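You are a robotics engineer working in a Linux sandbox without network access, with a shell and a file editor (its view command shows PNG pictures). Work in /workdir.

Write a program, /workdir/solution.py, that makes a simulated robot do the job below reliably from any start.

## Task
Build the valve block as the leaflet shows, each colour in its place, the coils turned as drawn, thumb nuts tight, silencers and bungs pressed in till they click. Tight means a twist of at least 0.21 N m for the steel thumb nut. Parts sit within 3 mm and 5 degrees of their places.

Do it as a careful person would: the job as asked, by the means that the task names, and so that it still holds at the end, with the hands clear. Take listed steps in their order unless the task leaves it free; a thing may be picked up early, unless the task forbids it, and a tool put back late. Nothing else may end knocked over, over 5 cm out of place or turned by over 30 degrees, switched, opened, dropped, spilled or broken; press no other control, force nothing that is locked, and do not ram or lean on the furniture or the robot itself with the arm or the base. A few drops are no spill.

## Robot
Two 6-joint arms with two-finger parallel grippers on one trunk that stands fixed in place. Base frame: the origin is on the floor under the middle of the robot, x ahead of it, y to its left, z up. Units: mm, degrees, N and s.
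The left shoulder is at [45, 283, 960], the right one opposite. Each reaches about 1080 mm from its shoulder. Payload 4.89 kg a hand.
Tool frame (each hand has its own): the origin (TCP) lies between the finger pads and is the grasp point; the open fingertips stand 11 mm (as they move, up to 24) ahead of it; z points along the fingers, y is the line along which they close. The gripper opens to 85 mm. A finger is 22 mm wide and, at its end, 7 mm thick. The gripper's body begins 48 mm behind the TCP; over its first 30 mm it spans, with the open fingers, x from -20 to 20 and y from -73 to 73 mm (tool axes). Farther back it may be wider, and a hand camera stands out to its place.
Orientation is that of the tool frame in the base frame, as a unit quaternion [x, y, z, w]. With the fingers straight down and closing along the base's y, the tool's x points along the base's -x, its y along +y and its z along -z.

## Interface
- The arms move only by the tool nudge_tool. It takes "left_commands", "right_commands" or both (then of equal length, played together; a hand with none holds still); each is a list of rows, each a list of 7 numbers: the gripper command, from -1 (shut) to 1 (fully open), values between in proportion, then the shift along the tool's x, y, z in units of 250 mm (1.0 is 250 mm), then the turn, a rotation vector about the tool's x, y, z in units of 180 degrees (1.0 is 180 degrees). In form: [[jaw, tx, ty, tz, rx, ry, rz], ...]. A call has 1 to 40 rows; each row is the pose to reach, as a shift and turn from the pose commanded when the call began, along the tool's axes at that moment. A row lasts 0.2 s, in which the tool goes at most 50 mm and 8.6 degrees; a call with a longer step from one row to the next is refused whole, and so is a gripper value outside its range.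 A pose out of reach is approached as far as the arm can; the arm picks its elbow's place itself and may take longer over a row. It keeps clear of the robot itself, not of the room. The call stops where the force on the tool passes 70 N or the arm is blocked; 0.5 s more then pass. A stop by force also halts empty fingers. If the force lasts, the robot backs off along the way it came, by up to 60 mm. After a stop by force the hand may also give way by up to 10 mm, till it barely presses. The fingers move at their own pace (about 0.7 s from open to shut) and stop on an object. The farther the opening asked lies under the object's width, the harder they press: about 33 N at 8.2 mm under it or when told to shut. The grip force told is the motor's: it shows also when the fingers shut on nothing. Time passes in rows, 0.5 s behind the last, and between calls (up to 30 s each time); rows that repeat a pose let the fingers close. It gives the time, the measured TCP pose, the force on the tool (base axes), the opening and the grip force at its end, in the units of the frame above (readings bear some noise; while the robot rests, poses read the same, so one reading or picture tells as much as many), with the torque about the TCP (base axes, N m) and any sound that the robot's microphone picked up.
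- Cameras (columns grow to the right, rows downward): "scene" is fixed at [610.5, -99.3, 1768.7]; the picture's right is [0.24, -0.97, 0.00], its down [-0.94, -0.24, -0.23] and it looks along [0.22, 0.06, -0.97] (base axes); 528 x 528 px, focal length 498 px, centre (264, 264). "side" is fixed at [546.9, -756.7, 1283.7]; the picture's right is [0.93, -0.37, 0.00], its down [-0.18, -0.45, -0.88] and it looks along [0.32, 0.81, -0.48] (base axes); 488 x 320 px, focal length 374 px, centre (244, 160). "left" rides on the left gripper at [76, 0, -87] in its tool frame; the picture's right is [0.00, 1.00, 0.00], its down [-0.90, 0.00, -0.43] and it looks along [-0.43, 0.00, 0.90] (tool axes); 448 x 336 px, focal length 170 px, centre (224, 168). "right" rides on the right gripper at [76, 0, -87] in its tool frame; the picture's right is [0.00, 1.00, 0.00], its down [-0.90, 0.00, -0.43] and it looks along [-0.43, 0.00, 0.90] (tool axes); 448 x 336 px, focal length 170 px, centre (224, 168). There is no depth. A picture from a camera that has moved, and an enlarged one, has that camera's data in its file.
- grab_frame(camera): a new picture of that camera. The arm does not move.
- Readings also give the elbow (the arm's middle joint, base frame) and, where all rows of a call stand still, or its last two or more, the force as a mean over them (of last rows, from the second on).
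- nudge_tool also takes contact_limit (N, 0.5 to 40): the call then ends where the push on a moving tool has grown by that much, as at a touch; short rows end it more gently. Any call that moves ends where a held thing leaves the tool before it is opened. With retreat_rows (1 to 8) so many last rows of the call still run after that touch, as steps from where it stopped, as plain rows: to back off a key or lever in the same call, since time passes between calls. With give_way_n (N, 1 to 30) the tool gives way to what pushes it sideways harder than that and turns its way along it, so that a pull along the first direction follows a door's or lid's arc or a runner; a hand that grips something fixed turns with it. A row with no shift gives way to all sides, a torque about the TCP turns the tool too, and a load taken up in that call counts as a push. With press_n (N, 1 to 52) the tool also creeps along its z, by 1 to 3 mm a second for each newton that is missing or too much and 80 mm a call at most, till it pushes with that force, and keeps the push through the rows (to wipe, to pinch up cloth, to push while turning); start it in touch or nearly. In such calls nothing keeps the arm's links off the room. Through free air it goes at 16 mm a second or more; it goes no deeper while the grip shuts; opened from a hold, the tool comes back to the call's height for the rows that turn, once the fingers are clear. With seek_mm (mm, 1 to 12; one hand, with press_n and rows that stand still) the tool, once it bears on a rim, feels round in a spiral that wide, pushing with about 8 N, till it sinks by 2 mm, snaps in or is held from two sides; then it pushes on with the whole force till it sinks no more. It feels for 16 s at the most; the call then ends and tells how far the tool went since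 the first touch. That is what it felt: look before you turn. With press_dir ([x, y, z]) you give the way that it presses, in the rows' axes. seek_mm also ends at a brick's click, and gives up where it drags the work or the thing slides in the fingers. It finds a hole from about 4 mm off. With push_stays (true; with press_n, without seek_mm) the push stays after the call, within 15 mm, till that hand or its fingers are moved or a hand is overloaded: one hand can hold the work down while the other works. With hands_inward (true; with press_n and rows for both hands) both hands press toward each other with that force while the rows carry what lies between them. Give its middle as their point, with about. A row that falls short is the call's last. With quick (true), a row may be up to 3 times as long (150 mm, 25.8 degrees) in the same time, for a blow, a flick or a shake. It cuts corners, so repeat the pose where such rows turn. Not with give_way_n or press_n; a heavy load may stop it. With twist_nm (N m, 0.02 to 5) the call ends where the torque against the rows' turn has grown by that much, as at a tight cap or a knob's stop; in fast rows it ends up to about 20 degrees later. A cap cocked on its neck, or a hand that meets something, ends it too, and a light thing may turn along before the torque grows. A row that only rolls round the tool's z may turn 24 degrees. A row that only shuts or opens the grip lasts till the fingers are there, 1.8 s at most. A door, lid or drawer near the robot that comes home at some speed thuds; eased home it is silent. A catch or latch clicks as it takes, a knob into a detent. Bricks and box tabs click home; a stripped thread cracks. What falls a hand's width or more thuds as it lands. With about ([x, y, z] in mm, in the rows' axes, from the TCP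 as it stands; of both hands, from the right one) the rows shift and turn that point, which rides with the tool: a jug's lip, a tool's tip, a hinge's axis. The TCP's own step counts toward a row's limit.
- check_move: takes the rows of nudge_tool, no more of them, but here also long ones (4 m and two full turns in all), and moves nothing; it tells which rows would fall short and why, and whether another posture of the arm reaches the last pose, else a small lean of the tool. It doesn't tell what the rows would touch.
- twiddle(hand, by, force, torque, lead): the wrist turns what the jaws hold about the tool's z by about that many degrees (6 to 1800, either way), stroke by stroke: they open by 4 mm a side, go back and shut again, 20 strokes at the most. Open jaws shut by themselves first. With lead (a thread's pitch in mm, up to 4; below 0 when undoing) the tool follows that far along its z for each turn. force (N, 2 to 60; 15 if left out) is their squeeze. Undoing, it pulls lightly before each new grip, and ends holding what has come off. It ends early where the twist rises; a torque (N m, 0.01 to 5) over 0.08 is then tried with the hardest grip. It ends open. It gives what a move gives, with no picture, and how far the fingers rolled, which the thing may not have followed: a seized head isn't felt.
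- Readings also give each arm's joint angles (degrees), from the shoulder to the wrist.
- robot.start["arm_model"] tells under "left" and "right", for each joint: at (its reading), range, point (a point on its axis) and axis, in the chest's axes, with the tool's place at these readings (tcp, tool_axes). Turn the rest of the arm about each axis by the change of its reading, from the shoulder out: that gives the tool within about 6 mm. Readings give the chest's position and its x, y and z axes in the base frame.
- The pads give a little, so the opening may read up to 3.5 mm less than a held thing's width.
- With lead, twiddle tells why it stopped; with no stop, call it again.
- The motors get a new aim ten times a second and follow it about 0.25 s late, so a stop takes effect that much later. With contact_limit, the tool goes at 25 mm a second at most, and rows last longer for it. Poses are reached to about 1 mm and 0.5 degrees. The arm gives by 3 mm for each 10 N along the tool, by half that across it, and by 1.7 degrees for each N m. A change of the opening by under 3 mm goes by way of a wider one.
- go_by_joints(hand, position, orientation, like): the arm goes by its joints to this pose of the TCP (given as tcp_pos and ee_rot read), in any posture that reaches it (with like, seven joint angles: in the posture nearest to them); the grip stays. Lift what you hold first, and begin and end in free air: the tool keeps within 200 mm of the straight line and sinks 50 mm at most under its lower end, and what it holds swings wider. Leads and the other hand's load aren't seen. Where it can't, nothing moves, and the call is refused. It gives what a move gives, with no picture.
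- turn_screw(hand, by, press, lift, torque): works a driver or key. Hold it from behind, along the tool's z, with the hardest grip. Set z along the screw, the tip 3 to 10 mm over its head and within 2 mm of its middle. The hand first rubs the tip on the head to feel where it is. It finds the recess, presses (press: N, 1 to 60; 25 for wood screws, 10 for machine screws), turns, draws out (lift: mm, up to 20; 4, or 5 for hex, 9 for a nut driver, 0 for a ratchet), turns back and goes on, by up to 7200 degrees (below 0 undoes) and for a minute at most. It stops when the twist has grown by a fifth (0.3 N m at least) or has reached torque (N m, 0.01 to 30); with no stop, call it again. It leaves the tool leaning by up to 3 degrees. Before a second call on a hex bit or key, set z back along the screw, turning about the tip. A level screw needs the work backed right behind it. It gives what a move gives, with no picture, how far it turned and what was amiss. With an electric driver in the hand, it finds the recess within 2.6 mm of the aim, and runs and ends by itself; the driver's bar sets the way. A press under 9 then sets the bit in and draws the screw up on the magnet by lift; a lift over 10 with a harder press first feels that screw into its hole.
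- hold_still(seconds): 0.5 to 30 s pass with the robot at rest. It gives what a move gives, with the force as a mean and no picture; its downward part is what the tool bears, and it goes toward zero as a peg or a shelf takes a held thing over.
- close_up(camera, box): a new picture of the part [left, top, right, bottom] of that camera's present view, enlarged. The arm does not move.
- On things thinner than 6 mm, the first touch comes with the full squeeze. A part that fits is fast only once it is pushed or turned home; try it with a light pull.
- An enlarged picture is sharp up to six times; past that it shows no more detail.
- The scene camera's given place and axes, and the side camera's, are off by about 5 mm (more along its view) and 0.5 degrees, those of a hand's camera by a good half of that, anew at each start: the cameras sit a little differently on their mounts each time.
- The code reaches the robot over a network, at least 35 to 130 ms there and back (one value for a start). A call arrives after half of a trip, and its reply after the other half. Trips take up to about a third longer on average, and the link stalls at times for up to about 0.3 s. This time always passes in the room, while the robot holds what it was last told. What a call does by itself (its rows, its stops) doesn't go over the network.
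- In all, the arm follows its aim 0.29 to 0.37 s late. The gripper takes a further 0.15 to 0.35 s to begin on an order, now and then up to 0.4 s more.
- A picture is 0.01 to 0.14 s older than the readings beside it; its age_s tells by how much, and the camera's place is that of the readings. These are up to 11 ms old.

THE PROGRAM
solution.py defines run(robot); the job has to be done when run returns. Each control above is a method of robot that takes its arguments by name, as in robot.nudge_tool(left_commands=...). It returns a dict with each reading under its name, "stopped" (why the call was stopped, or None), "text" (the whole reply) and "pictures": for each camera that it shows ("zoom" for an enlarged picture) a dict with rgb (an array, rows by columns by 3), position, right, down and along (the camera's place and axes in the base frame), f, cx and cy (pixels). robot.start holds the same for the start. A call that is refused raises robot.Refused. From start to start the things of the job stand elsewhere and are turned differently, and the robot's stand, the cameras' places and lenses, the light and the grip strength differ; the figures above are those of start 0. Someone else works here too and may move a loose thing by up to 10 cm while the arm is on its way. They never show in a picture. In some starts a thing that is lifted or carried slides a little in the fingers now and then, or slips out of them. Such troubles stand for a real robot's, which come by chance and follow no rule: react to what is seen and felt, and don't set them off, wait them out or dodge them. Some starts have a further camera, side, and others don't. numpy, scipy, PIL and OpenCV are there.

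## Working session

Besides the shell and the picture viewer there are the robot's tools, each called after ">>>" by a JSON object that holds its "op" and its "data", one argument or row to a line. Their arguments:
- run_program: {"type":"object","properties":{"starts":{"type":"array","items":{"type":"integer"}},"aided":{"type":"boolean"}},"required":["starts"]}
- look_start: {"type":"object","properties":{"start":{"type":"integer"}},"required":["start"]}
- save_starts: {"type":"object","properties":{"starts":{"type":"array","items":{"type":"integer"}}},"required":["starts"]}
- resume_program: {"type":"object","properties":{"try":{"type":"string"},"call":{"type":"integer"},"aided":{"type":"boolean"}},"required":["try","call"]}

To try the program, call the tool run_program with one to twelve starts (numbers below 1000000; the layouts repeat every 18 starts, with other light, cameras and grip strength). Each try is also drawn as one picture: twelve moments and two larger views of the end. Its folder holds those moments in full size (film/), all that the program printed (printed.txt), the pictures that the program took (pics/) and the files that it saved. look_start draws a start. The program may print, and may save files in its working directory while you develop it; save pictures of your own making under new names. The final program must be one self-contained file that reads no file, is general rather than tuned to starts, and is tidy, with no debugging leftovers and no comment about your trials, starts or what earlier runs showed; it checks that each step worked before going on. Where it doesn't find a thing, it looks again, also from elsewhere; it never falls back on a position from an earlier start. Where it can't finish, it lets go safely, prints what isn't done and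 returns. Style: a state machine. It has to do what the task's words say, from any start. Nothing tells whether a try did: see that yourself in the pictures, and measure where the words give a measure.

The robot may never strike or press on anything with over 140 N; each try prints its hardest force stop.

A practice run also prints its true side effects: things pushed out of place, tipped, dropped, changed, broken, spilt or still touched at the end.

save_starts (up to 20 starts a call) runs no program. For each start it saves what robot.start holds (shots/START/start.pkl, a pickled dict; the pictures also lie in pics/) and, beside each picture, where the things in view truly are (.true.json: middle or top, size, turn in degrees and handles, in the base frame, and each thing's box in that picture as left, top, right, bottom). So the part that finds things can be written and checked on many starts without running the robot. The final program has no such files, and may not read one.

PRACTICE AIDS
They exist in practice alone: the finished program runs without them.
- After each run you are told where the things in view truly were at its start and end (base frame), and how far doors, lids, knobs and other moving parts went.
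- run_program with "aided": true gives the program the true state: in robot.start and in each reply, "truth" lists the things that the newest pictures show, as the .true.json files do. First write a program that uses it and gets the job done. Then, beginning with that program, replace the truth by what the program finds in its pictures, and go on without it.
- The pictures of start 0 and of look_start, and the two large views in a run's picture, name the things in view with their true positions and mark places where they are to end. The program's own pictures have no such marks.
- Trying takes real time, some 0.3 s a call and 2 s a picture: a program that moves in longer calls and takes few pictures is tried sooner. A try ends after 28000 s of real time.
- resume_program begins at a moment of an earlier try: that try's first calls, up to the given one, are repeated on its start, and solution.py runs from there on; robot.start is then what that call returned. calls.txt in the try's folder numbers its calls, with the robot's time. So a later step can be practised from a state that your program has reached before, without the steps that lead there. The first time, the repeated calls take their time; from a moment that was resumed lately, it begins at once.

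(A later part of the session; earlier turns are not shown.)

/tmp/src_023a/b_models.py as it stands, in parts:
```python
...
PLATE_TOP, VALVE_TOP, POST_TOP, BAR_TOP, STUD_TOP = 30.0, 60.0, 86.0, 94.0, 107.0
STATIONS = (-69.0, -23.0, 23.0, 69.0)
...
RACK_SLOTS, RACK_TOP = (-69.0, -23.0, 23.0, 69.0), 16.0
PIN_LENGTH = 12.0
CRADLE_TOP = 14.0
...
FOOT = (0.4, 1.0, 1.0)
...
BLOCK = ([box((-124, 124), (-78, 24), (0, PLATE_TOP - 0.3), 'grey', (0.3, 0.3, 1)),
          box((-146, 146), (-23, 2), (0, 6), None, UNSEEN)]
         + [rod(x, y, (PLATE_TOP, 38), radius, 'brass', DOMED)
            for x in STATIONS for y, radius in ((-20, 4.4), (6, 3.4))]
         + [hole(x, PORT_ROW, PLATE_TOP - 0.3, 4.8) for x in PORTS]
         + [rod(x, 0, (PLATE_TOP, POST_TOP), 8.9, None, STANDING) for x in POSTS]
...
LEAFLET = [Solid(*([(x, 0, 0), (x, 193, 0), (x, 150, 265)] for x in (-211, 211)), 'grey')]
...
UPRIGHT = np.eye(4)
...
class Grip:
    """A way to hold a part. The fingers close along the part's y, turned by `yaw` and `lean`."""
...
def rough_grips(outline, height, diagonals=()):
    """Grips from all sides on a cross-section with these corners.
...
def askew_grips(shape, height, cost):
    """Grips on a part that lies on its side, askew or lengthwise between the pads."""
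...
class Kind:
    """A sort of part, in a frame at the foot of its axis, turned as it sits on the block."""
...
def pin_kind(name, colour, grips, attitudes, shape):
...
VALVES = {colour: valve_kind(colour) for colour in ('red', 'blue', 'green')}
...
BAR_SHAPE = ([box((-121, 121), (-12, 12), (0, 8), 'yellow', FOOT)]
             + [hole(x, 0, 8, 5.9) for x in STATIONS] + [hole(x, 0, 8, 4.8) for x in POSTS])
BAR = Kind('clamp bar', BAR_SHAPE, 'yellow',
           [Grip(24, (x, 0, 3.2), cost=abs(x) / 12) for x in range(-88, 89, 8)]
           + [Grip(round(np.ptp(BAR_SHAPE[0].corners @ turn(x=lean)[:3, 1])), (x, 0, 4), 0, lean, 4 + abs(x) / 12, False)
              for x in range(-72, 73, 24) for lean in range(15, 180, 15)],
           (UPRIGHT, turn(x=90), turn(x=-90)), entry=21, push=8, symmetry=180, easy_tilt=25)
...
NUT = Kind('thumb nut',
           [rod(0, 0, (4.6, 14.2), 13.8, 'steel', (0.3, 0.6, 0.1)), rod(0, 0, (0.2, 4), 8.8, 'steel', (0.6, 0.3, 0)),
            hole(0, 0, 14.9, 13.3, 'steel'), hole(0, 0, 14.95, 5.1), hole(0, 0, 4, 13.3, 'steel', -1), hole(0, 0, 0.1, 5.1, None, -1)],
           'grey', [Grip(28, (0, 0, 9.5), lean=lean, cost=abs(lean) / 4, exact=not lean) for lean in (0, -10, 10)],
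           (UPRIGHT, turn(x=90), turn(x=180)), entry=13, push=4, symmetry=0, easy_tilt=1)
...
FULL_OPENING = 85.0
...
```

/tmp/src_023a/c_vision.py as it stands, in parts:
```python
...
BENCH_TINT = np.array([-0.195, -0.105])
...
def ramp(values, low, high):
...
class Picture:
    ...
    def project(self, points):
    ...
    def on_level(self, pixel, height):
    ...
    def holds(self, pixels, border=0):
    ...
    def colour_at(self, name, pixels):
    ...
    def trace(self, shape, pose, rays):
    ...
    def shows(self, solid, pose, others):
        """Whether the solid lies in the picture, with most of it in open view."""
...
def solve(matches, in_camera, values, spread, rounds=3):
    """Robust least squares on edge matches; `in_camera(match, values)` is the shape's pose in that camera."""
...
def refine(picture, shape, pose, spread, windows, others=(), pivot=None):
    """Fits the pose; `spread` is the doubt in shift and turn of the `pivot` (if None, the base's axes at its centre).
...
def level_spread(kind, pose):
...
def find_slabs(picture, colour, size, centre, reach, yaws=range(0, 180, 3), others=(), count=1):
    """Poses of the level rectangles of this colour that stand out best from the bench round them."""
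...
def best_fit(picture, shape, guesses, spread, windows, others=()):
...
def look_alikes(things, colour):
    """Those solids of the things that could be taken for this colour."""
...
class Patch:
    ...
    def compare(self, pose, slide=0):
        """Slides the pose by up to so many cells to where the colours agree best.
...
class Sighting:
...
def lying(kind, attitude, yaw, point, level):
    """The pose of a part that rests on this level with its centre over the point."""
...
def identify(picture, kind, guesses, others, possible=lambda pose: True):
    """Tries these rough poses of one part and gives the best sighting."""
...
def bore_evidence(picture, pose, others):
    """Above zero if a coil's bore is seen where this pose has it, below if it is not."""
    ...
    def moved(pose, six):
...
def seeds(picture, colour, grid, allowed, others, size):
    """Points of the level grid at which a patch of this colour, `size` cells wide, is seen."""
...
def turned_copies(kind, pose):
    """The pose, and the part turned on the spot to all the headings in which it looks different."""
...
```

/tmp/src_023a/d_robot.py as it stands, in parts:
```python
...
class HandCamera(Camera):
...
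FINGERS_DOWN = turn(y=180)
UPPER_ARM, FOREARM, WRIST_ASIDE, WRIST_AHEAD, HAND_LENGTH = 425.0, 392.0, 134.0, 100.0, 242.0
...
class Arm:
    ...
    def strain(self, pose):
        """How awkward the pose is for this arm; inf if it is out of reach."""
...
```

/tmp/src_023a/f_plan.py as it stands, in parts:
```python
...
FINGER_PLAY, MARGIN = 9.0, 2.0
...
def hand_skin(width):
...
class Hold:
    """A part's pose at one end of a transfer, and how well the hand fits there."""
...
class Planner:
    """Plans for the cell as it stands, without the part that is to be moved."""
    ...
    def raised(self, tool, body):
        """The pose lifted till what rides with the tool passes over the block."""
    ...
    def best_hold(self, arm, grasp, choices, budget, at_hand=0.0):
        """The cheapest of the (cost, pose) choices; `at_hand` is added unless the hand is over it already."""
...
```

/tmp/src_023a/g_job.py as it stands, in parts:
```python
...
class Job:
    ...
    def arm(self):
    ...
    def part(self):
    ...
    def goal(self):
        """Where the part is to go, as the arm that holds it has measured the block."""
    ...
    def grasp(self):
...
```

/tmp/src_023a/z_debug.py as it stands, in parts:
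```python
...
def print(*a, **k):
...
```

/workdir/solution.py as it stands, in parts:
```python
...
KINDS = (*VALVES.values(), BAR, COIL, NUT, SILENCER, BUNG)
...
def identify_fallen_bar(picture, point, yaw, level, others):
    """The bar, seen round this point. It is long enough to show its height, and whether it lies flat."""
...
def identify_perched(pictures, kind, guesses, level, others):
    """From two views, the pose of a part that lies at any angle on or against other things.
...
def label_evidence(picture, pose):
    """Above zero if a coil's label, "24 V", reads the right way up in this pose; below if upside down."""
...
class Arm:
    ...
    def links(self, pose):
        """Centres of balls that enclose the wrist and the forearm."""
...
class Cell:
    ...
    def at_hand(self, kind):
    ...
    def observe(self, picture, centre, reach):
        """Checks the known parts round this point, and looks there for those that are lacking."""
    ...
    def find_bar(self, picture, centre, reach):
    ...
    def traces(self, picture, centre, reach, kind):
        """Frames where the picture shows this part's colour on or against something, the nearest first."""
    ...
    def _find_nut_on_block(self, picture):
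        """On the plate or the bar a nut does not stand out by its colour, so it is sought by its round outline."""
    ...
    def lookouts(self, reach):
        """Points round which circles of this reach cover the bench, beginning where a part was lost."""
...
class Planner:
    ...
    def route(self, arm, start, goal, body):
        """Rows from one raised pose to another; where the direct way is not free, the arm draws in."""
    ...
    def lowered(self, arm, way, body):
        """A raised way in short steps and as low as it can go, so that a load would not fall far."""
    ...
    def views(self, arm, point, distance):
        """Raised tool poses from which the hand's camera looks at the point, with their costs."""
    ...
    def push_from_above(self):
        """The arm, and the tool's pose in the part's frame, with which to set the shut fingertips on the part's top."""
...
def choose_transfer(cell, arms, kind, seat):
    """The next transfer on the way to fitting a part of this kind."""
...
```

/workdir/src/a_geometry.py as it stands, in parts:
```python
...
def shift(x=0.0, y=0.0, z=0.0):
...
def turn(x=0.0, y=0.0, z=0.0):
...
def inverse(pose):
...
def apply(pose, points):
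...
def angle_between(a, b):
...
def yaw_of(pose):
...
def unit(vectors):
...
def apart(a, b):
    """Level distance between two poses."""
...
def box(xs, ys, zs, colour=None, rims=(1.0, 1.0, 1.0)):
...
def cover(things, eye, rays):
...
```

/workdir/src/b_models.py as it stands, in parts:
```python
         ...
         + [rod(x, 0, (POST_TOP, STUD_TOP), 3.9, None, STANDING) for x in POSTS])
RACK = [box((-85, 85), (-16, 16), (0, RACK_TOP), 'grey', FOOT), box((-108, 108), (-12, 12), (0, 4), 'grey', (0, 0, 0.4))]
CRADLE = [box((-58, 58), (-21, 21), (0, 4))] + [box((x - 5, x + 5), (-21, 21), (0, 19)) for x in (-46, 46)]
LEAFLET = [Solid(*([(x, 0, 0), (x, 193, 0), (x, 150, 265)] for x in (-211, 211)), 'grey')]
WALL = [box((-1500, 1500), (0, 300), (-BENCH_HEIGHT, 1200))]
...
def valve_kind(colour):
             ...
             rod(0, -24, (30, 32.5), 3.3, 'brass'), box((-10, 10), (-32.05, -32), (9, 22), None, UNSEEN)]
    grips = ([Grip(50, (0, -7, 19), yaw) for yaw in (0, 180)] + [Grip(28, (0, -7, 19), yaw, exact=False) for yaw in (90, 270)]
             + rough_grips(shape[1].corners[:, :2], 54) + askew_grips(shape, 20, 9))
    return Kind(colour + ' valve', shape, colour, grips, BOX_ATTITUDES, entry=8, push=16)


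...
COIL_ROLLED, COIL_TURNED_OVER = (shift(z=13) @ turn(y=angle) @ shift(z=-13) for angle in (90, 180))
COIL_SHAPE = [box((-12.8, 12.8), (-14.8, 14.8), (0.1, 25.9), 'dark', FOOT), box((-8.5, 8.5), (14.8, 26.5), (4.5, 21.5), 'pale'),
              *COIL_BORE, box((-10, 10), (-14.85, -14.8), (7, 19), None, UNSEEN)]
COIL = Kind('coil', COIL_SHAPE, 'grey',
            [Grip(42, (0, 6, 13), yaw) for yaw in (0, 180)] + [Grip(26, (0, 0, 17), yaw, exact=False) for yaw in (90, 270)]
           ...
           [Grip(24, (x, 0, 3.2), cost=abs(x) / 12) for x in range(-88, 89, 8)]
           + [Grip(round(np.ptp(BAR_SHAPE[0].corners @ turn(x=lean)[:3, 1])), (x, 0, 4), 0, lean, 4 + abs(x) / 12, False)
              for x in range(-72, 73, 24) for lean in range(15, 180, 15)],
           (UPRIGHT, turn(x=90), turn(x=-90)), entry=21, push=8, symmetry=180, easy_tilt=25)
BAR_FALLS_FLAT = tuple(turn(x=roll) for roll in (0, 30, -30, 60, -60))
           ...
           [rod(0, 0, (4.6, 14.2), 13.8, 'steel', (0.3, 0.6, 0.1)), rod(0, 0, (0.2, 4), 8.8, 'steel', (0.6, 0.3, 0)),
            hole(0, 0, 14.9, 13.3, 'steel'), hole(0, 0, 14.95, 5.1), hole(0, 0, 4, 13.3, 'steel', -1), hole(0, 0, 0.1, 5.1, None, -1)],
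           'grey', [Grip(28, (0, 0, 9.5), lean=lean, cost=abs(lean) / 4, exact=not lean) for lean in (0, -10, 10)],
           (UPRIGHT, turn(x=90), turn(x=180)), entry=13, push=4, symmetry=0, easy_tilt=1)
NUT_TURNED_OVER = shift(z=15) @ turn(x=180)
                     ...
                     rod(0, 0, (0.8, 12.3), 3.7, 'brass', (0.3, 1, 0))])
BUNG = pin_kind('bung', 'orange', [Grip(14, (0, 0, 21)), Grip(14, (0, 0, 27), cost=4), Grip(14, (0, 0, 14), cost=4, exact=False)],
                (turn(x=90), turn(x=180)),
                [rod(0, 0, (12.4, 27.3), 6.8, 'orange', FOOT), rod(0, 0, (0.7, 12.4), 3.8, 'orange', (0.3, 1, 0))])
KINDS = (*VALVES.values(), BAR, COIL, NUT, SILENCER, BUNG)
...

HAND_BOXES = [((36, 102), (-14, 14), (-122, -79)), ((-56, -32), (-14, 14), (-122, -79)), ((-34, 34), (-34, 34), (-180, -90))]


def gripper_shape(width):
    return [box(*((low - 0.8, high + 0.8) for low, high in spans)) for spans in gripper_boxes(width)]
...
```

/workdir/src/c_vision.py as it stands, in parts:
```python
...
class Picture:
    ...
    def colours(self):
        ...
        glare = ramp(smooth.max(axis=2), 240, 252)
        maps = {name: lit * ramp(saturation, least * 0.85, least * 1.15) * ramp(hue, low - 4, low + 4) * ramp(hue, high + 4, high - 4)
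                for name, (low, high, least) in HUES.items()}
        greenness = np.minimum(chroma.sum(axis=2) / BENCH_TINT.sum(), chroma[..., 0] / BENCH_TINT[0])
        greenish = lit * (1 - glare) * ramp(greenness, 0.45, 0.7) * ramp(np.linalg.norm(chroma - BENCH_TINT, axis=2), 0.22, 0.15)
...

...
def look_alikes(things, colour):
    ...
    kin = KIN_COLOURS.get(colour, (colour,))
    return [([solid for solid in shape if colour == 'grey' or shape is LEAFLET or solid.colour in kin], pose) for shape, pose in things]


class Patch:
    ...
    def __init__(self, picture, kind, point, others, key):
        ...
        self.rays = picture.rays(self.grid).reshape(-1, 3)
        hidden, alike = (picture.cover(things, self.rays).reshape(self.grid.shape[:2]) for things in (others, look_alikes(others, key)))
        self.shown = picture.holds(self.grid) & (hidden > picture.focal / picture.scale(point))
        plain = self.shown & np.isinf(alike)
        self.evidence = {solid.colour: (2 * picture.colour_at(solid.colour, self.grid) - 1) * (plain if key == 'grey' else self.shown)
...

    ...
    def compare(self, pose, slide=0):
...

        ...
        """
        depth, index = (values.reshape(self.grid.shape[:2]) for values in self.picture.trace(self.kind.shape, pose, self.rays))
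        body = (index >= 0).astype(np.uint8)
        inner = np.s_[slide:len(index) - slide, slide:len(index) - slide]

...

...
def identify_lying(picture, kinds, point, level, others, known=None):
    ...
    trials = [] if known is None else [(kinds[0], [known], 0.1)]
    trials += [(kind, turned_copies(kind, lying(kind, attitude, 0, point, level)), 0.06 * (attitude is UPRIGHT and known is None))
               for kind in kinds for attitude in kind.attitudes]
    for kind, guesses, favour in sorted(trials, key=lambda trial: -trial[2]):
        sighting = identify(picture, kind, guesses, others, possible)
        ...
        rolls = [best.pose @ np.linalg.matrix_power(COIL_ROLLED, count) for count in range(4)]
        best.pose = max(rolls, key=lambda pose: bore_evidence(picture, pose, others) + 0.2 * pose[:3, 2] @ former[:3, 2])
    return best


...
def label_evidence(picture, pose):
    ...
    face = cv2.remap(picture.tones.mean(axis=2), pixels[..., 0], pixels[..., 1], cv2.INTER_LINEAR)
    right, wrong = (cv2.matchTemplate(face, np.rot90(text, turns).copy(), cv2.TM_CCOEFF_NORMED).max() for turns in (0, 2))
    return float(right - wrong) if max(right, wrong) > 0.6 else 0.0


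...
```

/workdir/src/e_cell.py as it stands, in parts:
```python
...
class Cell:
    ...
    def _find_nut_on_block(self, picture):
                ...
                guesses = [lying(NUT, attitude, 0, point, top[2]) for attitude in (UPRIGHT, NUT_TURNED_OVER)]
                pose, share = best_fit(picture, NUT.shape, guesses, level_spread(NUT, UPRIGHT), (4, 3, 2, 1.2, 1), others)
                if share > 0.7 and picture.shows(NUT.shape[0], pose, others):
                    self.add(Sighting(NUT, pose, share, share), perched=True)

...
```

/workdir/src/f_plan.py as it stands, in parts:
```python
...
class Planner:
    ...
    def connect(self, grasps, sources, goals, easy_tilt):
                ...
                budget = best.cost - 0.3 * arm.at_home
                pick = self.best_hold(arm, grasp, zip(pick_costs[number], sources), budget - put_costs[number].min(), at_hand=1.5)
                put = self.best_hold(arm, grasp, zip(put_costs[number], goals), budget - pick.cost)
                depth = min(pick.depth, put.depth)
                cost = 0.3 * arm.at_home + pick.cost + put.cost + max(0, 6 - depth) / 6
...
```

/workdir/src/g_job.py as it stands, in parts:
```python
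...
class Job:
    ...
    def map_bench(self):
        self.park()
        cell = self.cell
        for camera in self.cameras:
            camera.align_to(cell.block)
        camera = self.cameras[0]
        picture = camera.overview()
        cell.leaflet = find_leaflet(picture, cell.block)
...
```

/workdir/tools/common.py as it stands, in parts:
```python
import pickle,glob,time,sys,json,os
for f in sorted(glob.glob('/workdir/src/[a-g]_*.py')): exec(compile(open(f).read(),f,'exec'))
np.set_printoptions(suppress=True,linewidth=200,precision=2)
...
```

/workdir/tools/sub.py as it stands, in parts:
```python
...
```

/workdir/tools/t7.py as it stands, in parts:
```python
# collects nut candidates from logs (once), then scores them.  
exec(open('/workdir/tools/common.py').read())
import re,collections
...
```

```bash
cd /workdir && cp -r src /tmp/src_023 && cat > /tmp/e.py <<'XEOF'
exec(open('/workdir/tools/sub.py').read())
R={}
def rep(f,a,b,text): R.setdefault(f,[]).append((a,b,text.strip('\n')))
rep(B,29,29,'''
RACK = [box((-85, 85), (-16, 16), (0, RACK_TOP), 'grey', FOOT),
        box((-108, 108), (-12, 12), (0, 4), 'grey', (0, 0, 0.4))]''')
rep(B,101,101,'''
    grips = ([Grip(50, (0, -7, 19), yaw) for yaw in (0, 180)]
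             + [Grip(28, (0, -7, 19), yaw, exact=False) for yaw in (90, 270)]''')
rep(B,107,107,'''
    grips = grips + askew_grips(shape, 17, 3)
    return Kind(name, shape, colour, grips, attitudes, entry=PIN_LENGTH, push=20, symmetry=0, clicks=True)''')
rep(B,113,113,'''
COIL_SHAPE = [box((-12.8, 12.8), (-14.8, 14.8), (0.1, 25.9), 'dark', FOOT),
              box((-8.5, 8.5), (14.8, 26.5), (4.5, 21.5), 'pale'),''')
rep(B,115,117,'''
COIL_OUTLINE = [(-13, -15), (13, -15), (13, 15), (9, 15), (9, 27), (-9, 27), (-9, 15), (-13, 15)]
COIL = Kind('coil', COIL_SHAPE, 'grey',
            [Grip(42, (0, 6, 13), yaw) for yaw in (0, 180)]
            + [Grip(26, (0, 0, 17), yaw, exact=False) for yaw in (90, 270)]
            + rough_grips(COIL_OUTLINE, 15, (30, 45))''')
rep(B,124,124,'''
           + [Grip(round(np.ptp(BAR_SHAPE[0].corners @ turn(x=lean)[:3, 1])), (x, 0, 4),
                   lean=lean, cost=4 + abs(x) / 12, exact=False)''')
rep(B,130,130,'''
            hole(0, 0, 14.9, 13.3, 'steel'), hole(0, 0, 14.95, 5.1),
            hole(0, 0, 4, 13.3, 'steel', -1), hole(0, 0, 0.1, 5.1, None, -1)],''')
rep(B,137,137,'''
BUNG = pin_kind('bung', 'orange',
                [Grip(14, (0, 0, 21)), Grip(14, (0, 0, 27), cost=4), Grip(14, (0, 0, 14), cost=4, exact=False)],''')
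rep(B,142,142,'''
VALVE_COLOURS = ('red', 'blue', 'blue', 'green')
BUILD_ORDER = ([(VALVES[colour], shift(x, 0, PLATE_TOP)) for colour, x in zip(VALVE_COLOURS, STATIONS)]''')
rep(B,171,171,'''
HAND_BOXES = [((36, 102), (-14, 14), (-122, -79)),
              ((-56, -32), (-14, 14), (-122, -79)),
              ((-34, 34), (-34, 34), (-180, -90))]''')
rep(C,77,77,'''
        maps = {name: lit * ramp(saturation, least * 0.85, least * 1.15)
                * ramp(hue, low - 4, low + 4) * ramp(hue, high + 4, high - 4)''')
rep(C,80,80,'''
        off_tint = np.linalg.norm(chroma - BENCH_TINT, axis=2)
        greenish = lit * (1 - glare) * ramp(greenness, 0.45, 0.7) * ramp(off_tint, 0.22, 0.15)''')
rep(C,124,124,'''
        in_view = self.cover(others, points - self.eye) > 1
        return bool(self.holds(self.project(points), 4).all() and in_view.mean() > 0.55)''')
rep(C,242,242,'''
    unhidden = np.isinf(picture.cover(others, grid.reshape(-1, 3) - picture.eye)).reshape(grid.shape[:2])
    open_view = picture.holds(pixels) & unhidden''')
rep(C,255,255,'''
    tops = (best == ndimage.maximum_filter(best, 21)) & (best > 0.4)
    peaks = sorted(zip(*np.nonzero(tops)), key=lambda at: -best[at])''')
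rep(C,266,266,'''
    size = np.ptp(plate.corners, axis=0)[:2]
    slabs = find_slabs(picture, 'grey', size, centre + (0, 0, PLATE_TOP), reach, yaws, count=count)''')
rep(C,281,282,'''
        score = (picture.colour_at('bench', on_bench).mean(axis=1)
                 - 2 * picture.colour_at('bench', on_board).mean(axis=1)
                 + picture.colour_at('pale', on_board).mean(axis=1))''')
rep(C,291,291,'''
    return [([solid for solid in shape if colour == 'grey' or shape is LEAFLET or solid.colour in kin], pose)
            for shape, pose in things]''')
rep(C,309,309,'''
        hidden, alike = (picture.cover(things, self.rays).reshape(self.grid.shape[:2])
                         for things in (others, look_alikes(others, key)))''')
rep(C,312,312,'''
        telling = plain if key == 'grey' else self.shown
        self.evidence = {solid.colour: (2 * picture.colour_at(solid.colour, self.grid) - 1) * telling''')
rep(C,334,334,'''
        depth, index = (values.reshape(self.grid.shape[:2])
                        for values in self.picture.trace(self.kind.shape, pose, self.rays))''')
rep(C,418,418,'''
    trials += [(kind, turned_copies(kind, lying(kind, attitude, 0, point, level)),
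                0.06 * (attitude is UPRIGHT and known is None))''')
rep(C,430,430,'''
        best.pose = max(
            rolls, key=lambda pose: bore_evidence(picture, pose, others) + 0.2 * pose[:3, 2] @ former[:3, 2])''')
rep(C,437,439,'''
        centre = picture.on_level(picture.project(point), level + height)
        guess = shift(*centre) @ turn(z=yaw) @ turn(x=roll) @ shift(*-BAR.centre)
        pose, edges = refine(picture, BAR.shape, patch.compare(guess, patch.slide)[2],
                             (6, 6, 8, tilt_doubt, tilt_doubt, 5), (8, 6, 4, 3, 2, 1.2, 1), others)''')
rep(C,460,460,'''
        """Slides the guess onto the first view's colours, then along the line of sight till it bears on something."""''')
rep(C,470,471,'''
            change = solve(matches, lambda match, six: inverse(match.picture.pose) @ moved(pose, six),
                           np.zeros(6), 3 * levers)
            pose = moved(pose, change)
        colours = min(patch.compare(pose, 1)[1] for patch in patches)
        return Sighting(kind, pose, colours, min(match.share(pose) for match in matches))''')
rep(C,499,499,'''
    right, wrong = (cv2.matchTemplate(face, np.rot90(text, turns).copy(), cv2.TM_CCOEFF_NORMED).max()
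                    for turns in (0, 2))''')
rep(D,109,109,'''
        hand = turn(z=-heading) @ pose @ FINGERS_DOWN
        pitch, lean, roll = Rotation.from_matrix(hand[:3, :3]).as_euler('YXZ', degrees=True)''')
rep(D,138,139,'''
        joint = [(out, self.side * aside, up) for aside in (-7, 15, -WRIST_ASIDE - 15)]
        elbow, end, outer, inner = apply(shift(*self.shoulder) @ turn(z=heading), [elbow, *joint])''')
rep(D,141,141,'''
        pieces = (elbow, end, 12), (outer, inner, 7), (inner, wrist, 4), (wrist, flange, 4)
        return np.vstack([np.linspace(*piece) for piece in pieces])''')
rep(D,203,205,'''
        self.reading = self.robot.go_by_joints(hand=self.name, position=goal[:3, 3].tolist(),
                                               orientation=Rotation.from_matrix(goal[:3, :3]).as_quat().tolist(),
                                               like=self.reading[self.name + '_joint angles'])''')
rep(E_,85,87,'''
        """Whether to believe a sighting.

        Much looks a little like a nut, and anything may stand on unknown ground: there it takes bare bench all round.
        Where a part was seen in error before, it also takes a look from close by.''')
rep(E_,101,101,'''
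            near = np.linalg.norm((part.centre - centre)[:2]) < reach
            if near and picture.shows(part.kind.shape[0], part.pose, others):''')
rep(E_,117,117,'''
            spread = level_spread(kind, part.pose)
            pose, edges = refine(picture, kind.shape, part.pose, spread, (3, 2, 1.5, 1.2), others)''')
rep(E_,129,129,'''
        still_there = part.seen and in_place and (sighting.sure or sighting.edges > 0.55)
        part.seen = still_there or self.credible(picture, sighting, others)''')
rep(E_,136,139,'''
            size, top = np.ptp(BAR.corners, axis=0)[:2], centre + (0, 0, CRADLE_TOP)
            for slab in find_slabs(picture, BAR.colour, size, top, reach, others=self.fixtures()[:2]):
                if self.cradle is None:
                    guess = lying(BAR, UPRIGHT, yaw_of(slab), slab[:3, 3], slab[2, 3])
                    self.add(identify(picture, BAR, [guess], self.things()))''')
rep(E_,146,146,'''
            known = any(part.seen and apart(part.pose, slot) < 15 for part in self.loose)
            if apart(slot, shift(*centre)) < reach and not known:''')
rep(E_,170,170,'''
            size = np.ptp(kind.corners, axis=0)[:2]
            marks = find_slabs(picture, kind.key, size, centre, reach + kind.radius, others=self.fixtures()[1:2])''')
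rep(E_,172,172,'''
            allowed = self.look_up(self.charted, grid)
            points = seeds(picture, kind.key, grid, allowed, look_alikes(others, kind.key), thickness / step)''')
rep(E_,187,187,'''
        bars = [(BAR_SHAPE[0], part.pose) for part in self.fitted if part.kind is BAR]
        for slab, place in bars + [(BLOCK[0], self.block)]:''')
rep(E_,192,192,'''
                pose, share = best_fit(picture, NUT.shape, guesses, level_spread(NUT, UPRIGHT),
                                       (4, 3, 2, 1.2, 1), others)''')
rep(E_,200,201,'''
        kind, others = part.kind, self.things(but=part)
        pose, share = refine(picture, kind.shape, part.pose, level_spread(kind, part.pose), (3, 2, 1.2, 1), others)''')
rep(E_,251,251,'''
        away = np.linalg.norm(points - self.block[:3, 3], axis=1)
        points = points[(beside < 0.7 * reach) & (away < WORK_RADIUS + reach / 2)]''')
rep(E_,271,272,'''
        costs = np.linalg.norm(points - self.block[:3, 3], axis=1) + 2 * np.maximum(far - 860, 0)
        spots = []
        for point in points[np.argsort(costs)]:''')
rep(F,18,18,'''
    """A grip, `aside` from the pads' middle, with the hand tilted by `angle` about the line in which they close."""''')
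rep(F,38,38,'''
        """The depths, shallowest first, at which the pads have a hold and the open hand keeps clear of the part."""''')
rep(F,93,93,'''
        parked = [box((-95, 260), (-105, 105), (-420, 45))]
        self.resting = {arm: Obstacles([(parked, other.home)]) for arm, other in zip(arms, arms[::-1])}''')
rep(F,118,118,'''
                length, turning = np.hypot(16 * change[0], np.hypot(*change[1:3])), change[[0, 3, 4, 5]].sum()
                count = int(max(length / 38, turning / 7.5)) + 1''')
rep(F,128,128,'''
            return (arm.strain(pose) < np.inf and self.clearance(arm, pose, body) > margin
                    and self.clutter.clearance(apply(pose, body), 30) > margin)

        def most_sink(pose):
            return max(itertools.takewhile(lambda sink: free(shift(z=-sink) @ pose, 22), range(10, 101, 10)), default=0)''')
rep(F,134,134,'''
            phases = np.linspace(0, np.pi, len(way))
            poses = [shift(*aside * bulge * np.sin(phase)) @ pose for phase, pose in zip(phases, way)]''')
rep(F,136,137,'''
                sinks = [most_sink(pose) for pose in poses]''')
rep(F,139,139,'''
                poses = [shift(z=-sink) @ pose for sink, pose in zip(sinks, poses)]
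                options.append((abs(bulge) / 10 - sinks.mean(), poses))''')
rep(F,145,148,'''
        body, back = hand_skin(FULL_OPENING), shift(*-apply(HandCamera.MOUNT, (0, 0, distance)))
        for yaw, tilt in itertools.product(range(0, 360, 20), (0, -20, 20, -40)):
            tool = self.raised(shift(*point) @ turn(z=yaw) @ turn(y=tilt) @ FINGERS_DOWN @ back, body)''')
rep(F,169,169,'''
            room = self.clearance(arm, tool, hand_skin(0))
            return arm.strain(tool) + arm.at_home + angle_between(arm.aim, tool) / 180 - room / 4''')
rep(F,172,172,'''
        options = [(arm, top @ turn(z=yaw) @ FINGERS_DOWN) for arm in self.arms for yaw in range(0, 360, 15)]
        return min(options, key=cost)''')
rep(F,181,185,'''
        def free(depth):
            return self.things.clearance(apply(pose @ grasp.tool(depth), grasp.skin), MARGIN) >= MARGIN

        if arm.strain(pose @ grasp.tool(-1)) == np.inf:
            return Hold()
        for depth in reversed(list(itertools.takewhile(free, grasp.depths))):''')
rep(F,233,233,'''
                pick = self.best_hold(arm, grasp, zip(pick_costs[number], sources),
                                      budget - put_costs[number].min(), at_hand=1.5)''')
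rep(F,249,249,'''
        """The (cost, pose) in which the part could be put on a free place; `onward` plans the transfer from there."""''')
rep(F,253,255,'''
        cell = self.cell
        spots = cell.free_spots(radius + 45, length, shoulders) or cell.free_spots(radius + 15, length, shoulders)
        poses = [pose for spot in spots for attitude in attitudes
                 for pose in turned_copies(kind, lying(kind, attitude, yaw_of(cell.block), spot, cell.level))[::2]]''')
rep(F,264,264,'''
        """Straight to the seat if that is easy; else to the bench: stood up, turned half way, or into the open."""''')
rep(G,153,153,'''
                hidden = np.mean(cover(self.cell.things(but), eye, round_it - eye) < 1)
                cost += 8 * hidden - 10 * unit(eye - point) @ facing''')
rep(G,185,186,'''
            planner, hand = Planner(self.cell, self.arms), hand_skin(round(self.arm.width))
            if self.arm.strain(tool) == np.inf or planner.clearance(self.arm, tool, hand) < 2:''')
rep(G,261,261,'''
            unhidden = picture.cover(cell.things(), round_them - picture.eye) > 1
            in_view = picture.holds(picture.project(round_them), 30) & unhidden''')
for f,rs in R.items():
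    L=open(f).read().split('\n')
    for a,b,t in sorted(rs,reverse=True): L[a-1:b]=t.split('\n')
    open(f,'w').write('\n'.join(L))
XEOF
python /tmp/e.py && diff -r /tmp/src_023 src | grep -v '^---' | cut -c1-150 | grep '^<' | wc -l; awk 'length>120 {print FILENAME":"FNR":"$0}' src/[a-g]_*.py; diff -U1 -r /tmp/src_023 src | grep -v '^@@' | awk '/^-/ && length>121 {next} {print}' | cut -c1-125 | grep -v '^+' | head -220
```

```text
81
diff -U1 -r /tmp/src_023/b_models.py src/b_models.py
--- /tmp/src_023/b_models.py	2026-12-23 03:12:10.628720062 +0000
          + [rod(x, 0, (POST_TOP, STUD_TOP), 3.9, None, STANDING) for x in POSTS])
 CRADLE = [box((-58, 58), (-21, 21), (0, 4))] + [box((x - 5, x + 5), (-21, 21), (0, 19)) for x in (-46, 46)]
              rod(0, -24, (30, 32.5), 3.3, 'brass'), box((-10, 10), (-32.05, -32), (9, 22), None, UNSEEN)]
              + rough_grips(shape[1].corners[:, :2], 54) + askew_grips(shape, 20, 9))
 def pin_kind(name, colour, grips, attitudes, shape):
 
 COIL_ROLLED, COIL_TURNED_OVER = (shift(z=13) @ turn(y=angle) @ shift(z=-13) for angle in (90, 180))
               *COIL_BORE, box((-10, 10), (-14.85, -14.8), (7, 19), None, UNSEEN)]
 COIL = Kind('coil', COIL_SHAPE, 'grey',
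             + askew_grips(COIL_SHAPE, 13, 7),
            [Grip(24, (x, 0, 3.2), cost=abs(x) / 12) for x in range(-88, 89, 8)]
               for x in range(-72, 73, 24) for lean in range(15, 180, 15)],
            [rod(0, 0, (4.6, 14.2), 13.8, 'steel', (0.3, 0.6, 0.1)), rod(0, 0, (0.2, 4), 8.8, 'steel', (0.6, 0.3, 0)),
            'grey', [Grip(28, (0, 0, 9.5), lean=lean, cost=abs(lean) / 4, exact=not lean) for lean in (0, -10, 10)],
                      rod(0, 0, (0.8, 12.3), 3.7, 'brass', (0.3, 1, 0))])
                 (turn(x=90), turn(x=180)),
 
                + [(COIL, shift(x, 0, VALVE_TOP)) for x in STATIONS]
 
 
diff -U1 -r /tmp/src_023/c_vision.py src/c_vision.py
--- /tmp/src_023/c_vision.py	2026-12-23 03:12:10.628879342 +0000
         glare = ramp(smooth.max(axis=2), 240, 252)
                 for name, (low, high, least) in HUES.items()}
         greenness = np.minimum(chroma.sum(axis=2) / BENCH_TINT.sum(), chroma[..., 0] / BENCH_TINT[0])
         light /= np.median(light[greenish > 0.5]) if greenish.mean() > 0.02 else 130.0
         points = apply(pose, 0.8 * solid.corners + 0.2 * solid.centre)
 
     pixels = picture.project(grid)
     inside = (2 * picture.colour_at(colour, pixels) - (colour == 'grey')) * open_view
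         best = np.maximum(best, score)
     return [shift(*grid[at]) @ turn(z=best_yaw[at]) for at in peaks[:count]]
     plate = BLOCK[0]
     return [[slab @ turn(z=way) @ shift(0, -plate.centre[1], -PLATE_TOP) for way in (0, 180)] for slab in slabs]
         on_board, on_bench = (picture.project(spots + apply(turn(z=yaw), points)) for points in (board, bench))
-        score += picture.colour_at('pale', on_board).mean(axis=1)
         guesses.append((score.max(), shift(*spots[score.argmax(), 0]) @ turn(z=yaw)))
     kin = KIN_COLOURS.get(colour, (colour,))
 
         self.rays = picture.rays(self.grid).reshape(-1, 3)
         self.shown = picture.holds(self.grid) & (hidden > picture.focal / picture.scale(point))
         plain = self.shown & np.isinf(alike)
                          for solid in kind.shape if solid.colour}
         """
         body = (index >= 0).astype(np.uint8)
     trials = [] if known is None else [(kinds[0], [known], 0.1)]
                for kind in kinds for attitude in kind.attitudes]
         rolls = [best.pose @ np.linalg.matrix_power(COIL_ROLLED, count) for count in range(4)]
     return best
     def sight(height, roll, tilt_doubt):
-                             (8, 6, 4, 3, 2, 1.2, 1), others)
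         return Sighting(BAR, pose, patch.compare(pose)[1], edges - 0.08 * bool(tilt_doubt))
     def rated(guess, size):
         *agreement, pose = patches[0].compare(guess, patches[0].slide)
             matches = [EdgeMatch(picture, kind.shape, pose, window, others) for picture in pictures]
 
     face = cv2.remap(picture.tones.mean(axis=2), pixels[..., 0], pixels[..., 1], cv2.INTER_LINEAR)
     return float(right - wrong) if max(right, wrong) > 0.6 else 0.0
diff -U1 -r /tmp/src_023/d_robot.py src/d_robot.py
--- /tmp/src_023/d_robot.py	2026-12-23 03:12:10.628781692 +0000
         heading = np.degrees(np.arctan2(wrist[1], wrist[0]) + self.side * np.arctan2(WRIST_ASIDE, out))
         end = np.array([out, 0, wrist[2]]) - apply(turn(y=pitch), (WRIST_AHEAD, 0, 0))
         elbow = apply(turn(y=-np.degrees(np.arctan2(up, out) + bend)), (UPPER_ARM, 0, 0))
-        elbow, end, outer, inner = apply(shift(*self.shoulder) @ turn(z=heading),
         flange, wrist = apply(pose, [(0, 0, -175), (0, 0, -HAND_LENGTH)])
 
         """A short move in free air that sets the commanded pose outright, as rows only shift it."""
-        self.reading = self.robot.go_by_joints(
-            like=self.reading[self.name + '_joint angles'])
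         self.aim = goal
diff -U1 -r /tmp/src_023/e_cell.py src/e_cell.py
--- /tmp/src_023/e_cell.py	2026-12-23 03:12:10.628797222 +0000
     def credible(self, picture, sighting, others):
 
         Where a part was seen in error before, it also takes a look from close by.
             others = self.things(but=part)
                 self._recheck(picture, part, others)
         if part.perched:
             sighting = Sighting(kind, pose, 0.0, edges + 0.1)
         in_place = np.linalg.norm(sighting.centre - part.centre) < 5
         if part.seen and not (in_place and part.measured and np.linalg.norm(picture.eye - part.centre) > CLOSE_BY):
         if self.lacks(BAR):
-            size = np.ptp(BAR.corners, axis=0)
                 if self.cradle is None:
                 else:
         for slot in slots:
                 self.add(max((identify(picture, kind, [slot], self.things()) for kind in (SILENCER, BUNG)),
         if kind is BAR:
         else:
             marks = [shift(*point) for point in sorted(points, key=lambda point: np.linalg.norm(point - centre))]
         others = self.things()
             top = apply(place, (0, 0, slab.corners[:, 2].max()))
                 guesses = [lying(NUT, attitude, 0, point, top[2]) for attitude in (UPRIGHT, NUT_TURNED_OVER)]
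                 if share > 0.7 and picture.shows(NUT.shape[0], pose, others):
             return 0.0, 0.0
-        kind = part.kind
         return misfit(kind, pose, part.pose), share
         beside = self.look_up(ndimage.distance_transform_edt(~self.surface), points) * self.MAP_STEP
         return sorted(points, key=lambda point: np.linalg.norm(point - first))
         far = np.max([np.linalg.norm((points - shoulder)[:, :2], axis=1) for shoulder in shoulders], axis=0)
         spots = []
             if len(spots) < count and all(np.linalg.norm(point - spot) > 110 for spot in spots):
diff -U1 -r /tmp/src_023/f_plan.py src/f_plan.py
--- /tmp/src_023/f_plan.py	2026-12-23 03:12:10.628821992 +0000
 class Grasp:
 
     def depths(self):
         part, skin, least = Obstacles([(self.kind.shape, UPRIGHT)]), hand_skin(self.width + FINGER_PLAY), DEPTHS[0]
         self.clutter = Obstacles(cell.clutter)
         self.holds = {}
                 change = np.abs(last - first)
                 for posture in np.linspace(first, last, count + 1)[1:]:
         def free(pose, margin):
 
         for bulge in (0, -60, 60, -120, 120):
             if not bulge or all(free(pose, 15) and self.cell.inland(pose) > 90 for pose in poses[1:-1]):
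-                         for pose in poses]
                 sinks = ndimage.grey_erosion(sinks, structure=[-60, -30, 0, 0, 0, -30, -60], mode='nearest')
         poses = min(options, key=lambda option: option[0])[1]
         """Raised tool poses from which the hand's camera looks at the point, with their costs."""
-        body = hand_skin(FULL_OPENING)
         for yaw, tilt in itertools.product(range(0, 360, 20), (0, -20, 20, -40)):
-            tool = self.raised(tool, body)
             cost = arm.strain(tool) + abs(tilt) / 40
             arm, tool = option[0], self.part.pose @ option[1]
 
         top = shift(z=self.part.kind.corners[:, 2].max() + fingertip(0))
 
     def _try_hold(self, arm, grasp, pose):
         if arm.strain(pose @ grasp.tool(-1)) == np.inf:
             return Hold()
-                                   grasp.depths)
-        for depth in reversed(list(free)):
             tool = pose @ grasp.tool(depth)
                 budget = best.cost - 0.3 * arm.at_home
                 put = self.best_hold(arm, grasp, zip(put_costs[number], goals), budget - pick.cost)
     def resting_goals(self, attitudes, onward=None):
         kind = self.part.kind
         shoulders, length = [arm.shoulder for arm in self.arms], 200 * (kind is BAR)
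         poses = [pose for spot in spots for attitude in attitudes
         costs = [PUT_DOWN_COST + (onward(pose).cost if onward else 0) for pose in poses]
     def next_transfer(self, seat):
         pose, attitudes = self.part.pose, BAR_FALLS_FLAT if self.part.kind is BAR else self.part.kind.attitudes
diff -U1 -r /tmp/src_023/g_job.py src/g_job.py
--- /tmp/src_023/g_job.py	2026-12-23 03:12:10.628842682 +0000
                 eye = (tool @ HandCamera.MOUNT)[:3, 3]
                 options.append((cost + arm.at_home + angle_between(arm.aim, tool) / 90, arm, tool))
         if angle_between(self.arm.aim, tool) > 4:
-            planner = Planner(self.cell, self.arms)
                 raise Setback(f'the {self.part.kind.name} has turned too far in the fingers')
             round_them = (places[:, None] + level_grid(np.zeros(3), 5, 5).reshape(-1, 3)).reshape(-1, 3)
             searched |= (away < reach - 15) & in_view.reshape(len(places), -1).all(axis=1)
```

```bash
cd /workdir && cat > /tmp/eq.py <<'EOF'
import sys,pickle
src=open('/workdir/tools/common.py').read().replace("/workdir/src/[a-g]",sys.argv[1]+"/[a-g]")
exec(src)
out=[]
j,pic=getpic('023_start158',251); cell=j.cell; part=j.part
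j2,pic2=getpic('023_start158',255)
out.append([t.round(3).tolist() for k in (COIL,BAR,NUT) for t in cell.traces(pic,part.centre,140,k)])
s=identify_perched([pic,pic2],COIL,turned_copies(COIL,part.pose)[:4],cell.level,cell.things(but=part)); out.append((s.pose.round(3).tolist(),s.colours,s.edges))
bar=cell.at_hand(BAR)[0]
s=identify_fallen_bar(pic,bar.centre,yaw_of(bar.pose),cell.level,cell.things(but=bar)); out.append((s.pose.round(3).tolist(),s.colours,s.edges))
out.append(label_evidence(pic,part.pose))
cell._find_nut_on_block(pic)
a,t=Planner(cell,j.arms,cell.at_hand(BUNG)[0]).push_from_above(); out.append((a.name,t.round(3).tolist()))
out.append([(round(c,3),t.round(3).tolist()) for c,t in Planner(cell,j.arms).views(j.arms[1],part.centre,280)])
P=Planner(cell,j.arms); arm=j.arms[1]; body=hand_skin(40)
way=P.route(arm,P.raised(arm.home,body),P.raised(cell.block@FINGERS_DOWN,body),body); out.append(np.round(P.lowered(arm,way,body),3).tolist())
out.append(arm.links(way[3]).round(3).tolist())
out.append(np.round(cell.lookouts(180),2).tolist())
t=choose_transfer(cell,j.arms,*j.due); out.append((round(t.cost,3),t.goal.round(3).tolist()))
part.perched=True; cell.observe(pic,part.centre,90); out.append((part.seen,part.pose.round(3).tolist()))
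cell.loose.remove(bar); cell.find_bar(pic,np.r_[bar.centre[:2],cell.level],150); out.append(len(cell.loose))
out.append([(g.width,np.round(g.point,3).tolist(),g.yaw,g.lean,g.cost,g.exact,k.entry) for k in KINDS for g in k.grips])
import hashlib
print([hashlib.md5(repr(o).encode()).hexdigest()[:4] for o in out])
EOF
(python /tmp/eq.py /tmp/src_023 > /tmp/q1.txt 2>&1 &); python /tmp/eq.py /workdir/src; sleep 3; cat /tmp/q1.txt; python tools/build.py final; python - <<'EOF'
import symtable,builtins
s=open('/workdir/solution.py').read(); top=symtable.symtable(s,'s','exec')
g={x.get_name() for x in top.get_symbols() if x.is_assigned() or x.is_imported() or x.is_namespace()}
def walk(t):
    for x in t.get_symbols():
        if x.is_global() and x.get_name() not in g and not hasattr(builtins,x.get_name()): print('undefined',x.get_name(),t.get_name())
    for c in t.get_children(): walk(c)
walk(top)
EOF
```

```text
['5b22', '8fd2', '7a97', '3056', '981a', '9cb7', '1924', '06b0', '1b0e', 'a1a4', '75d7', '8f14', 'a271']
['5b22', '8fd2', '7a97', '3056', '981a', '9cb7', '1924', '06b0', '1b0e', 'a1a4', '75d7', '8f14', 'fb1a']
2424 lines
```

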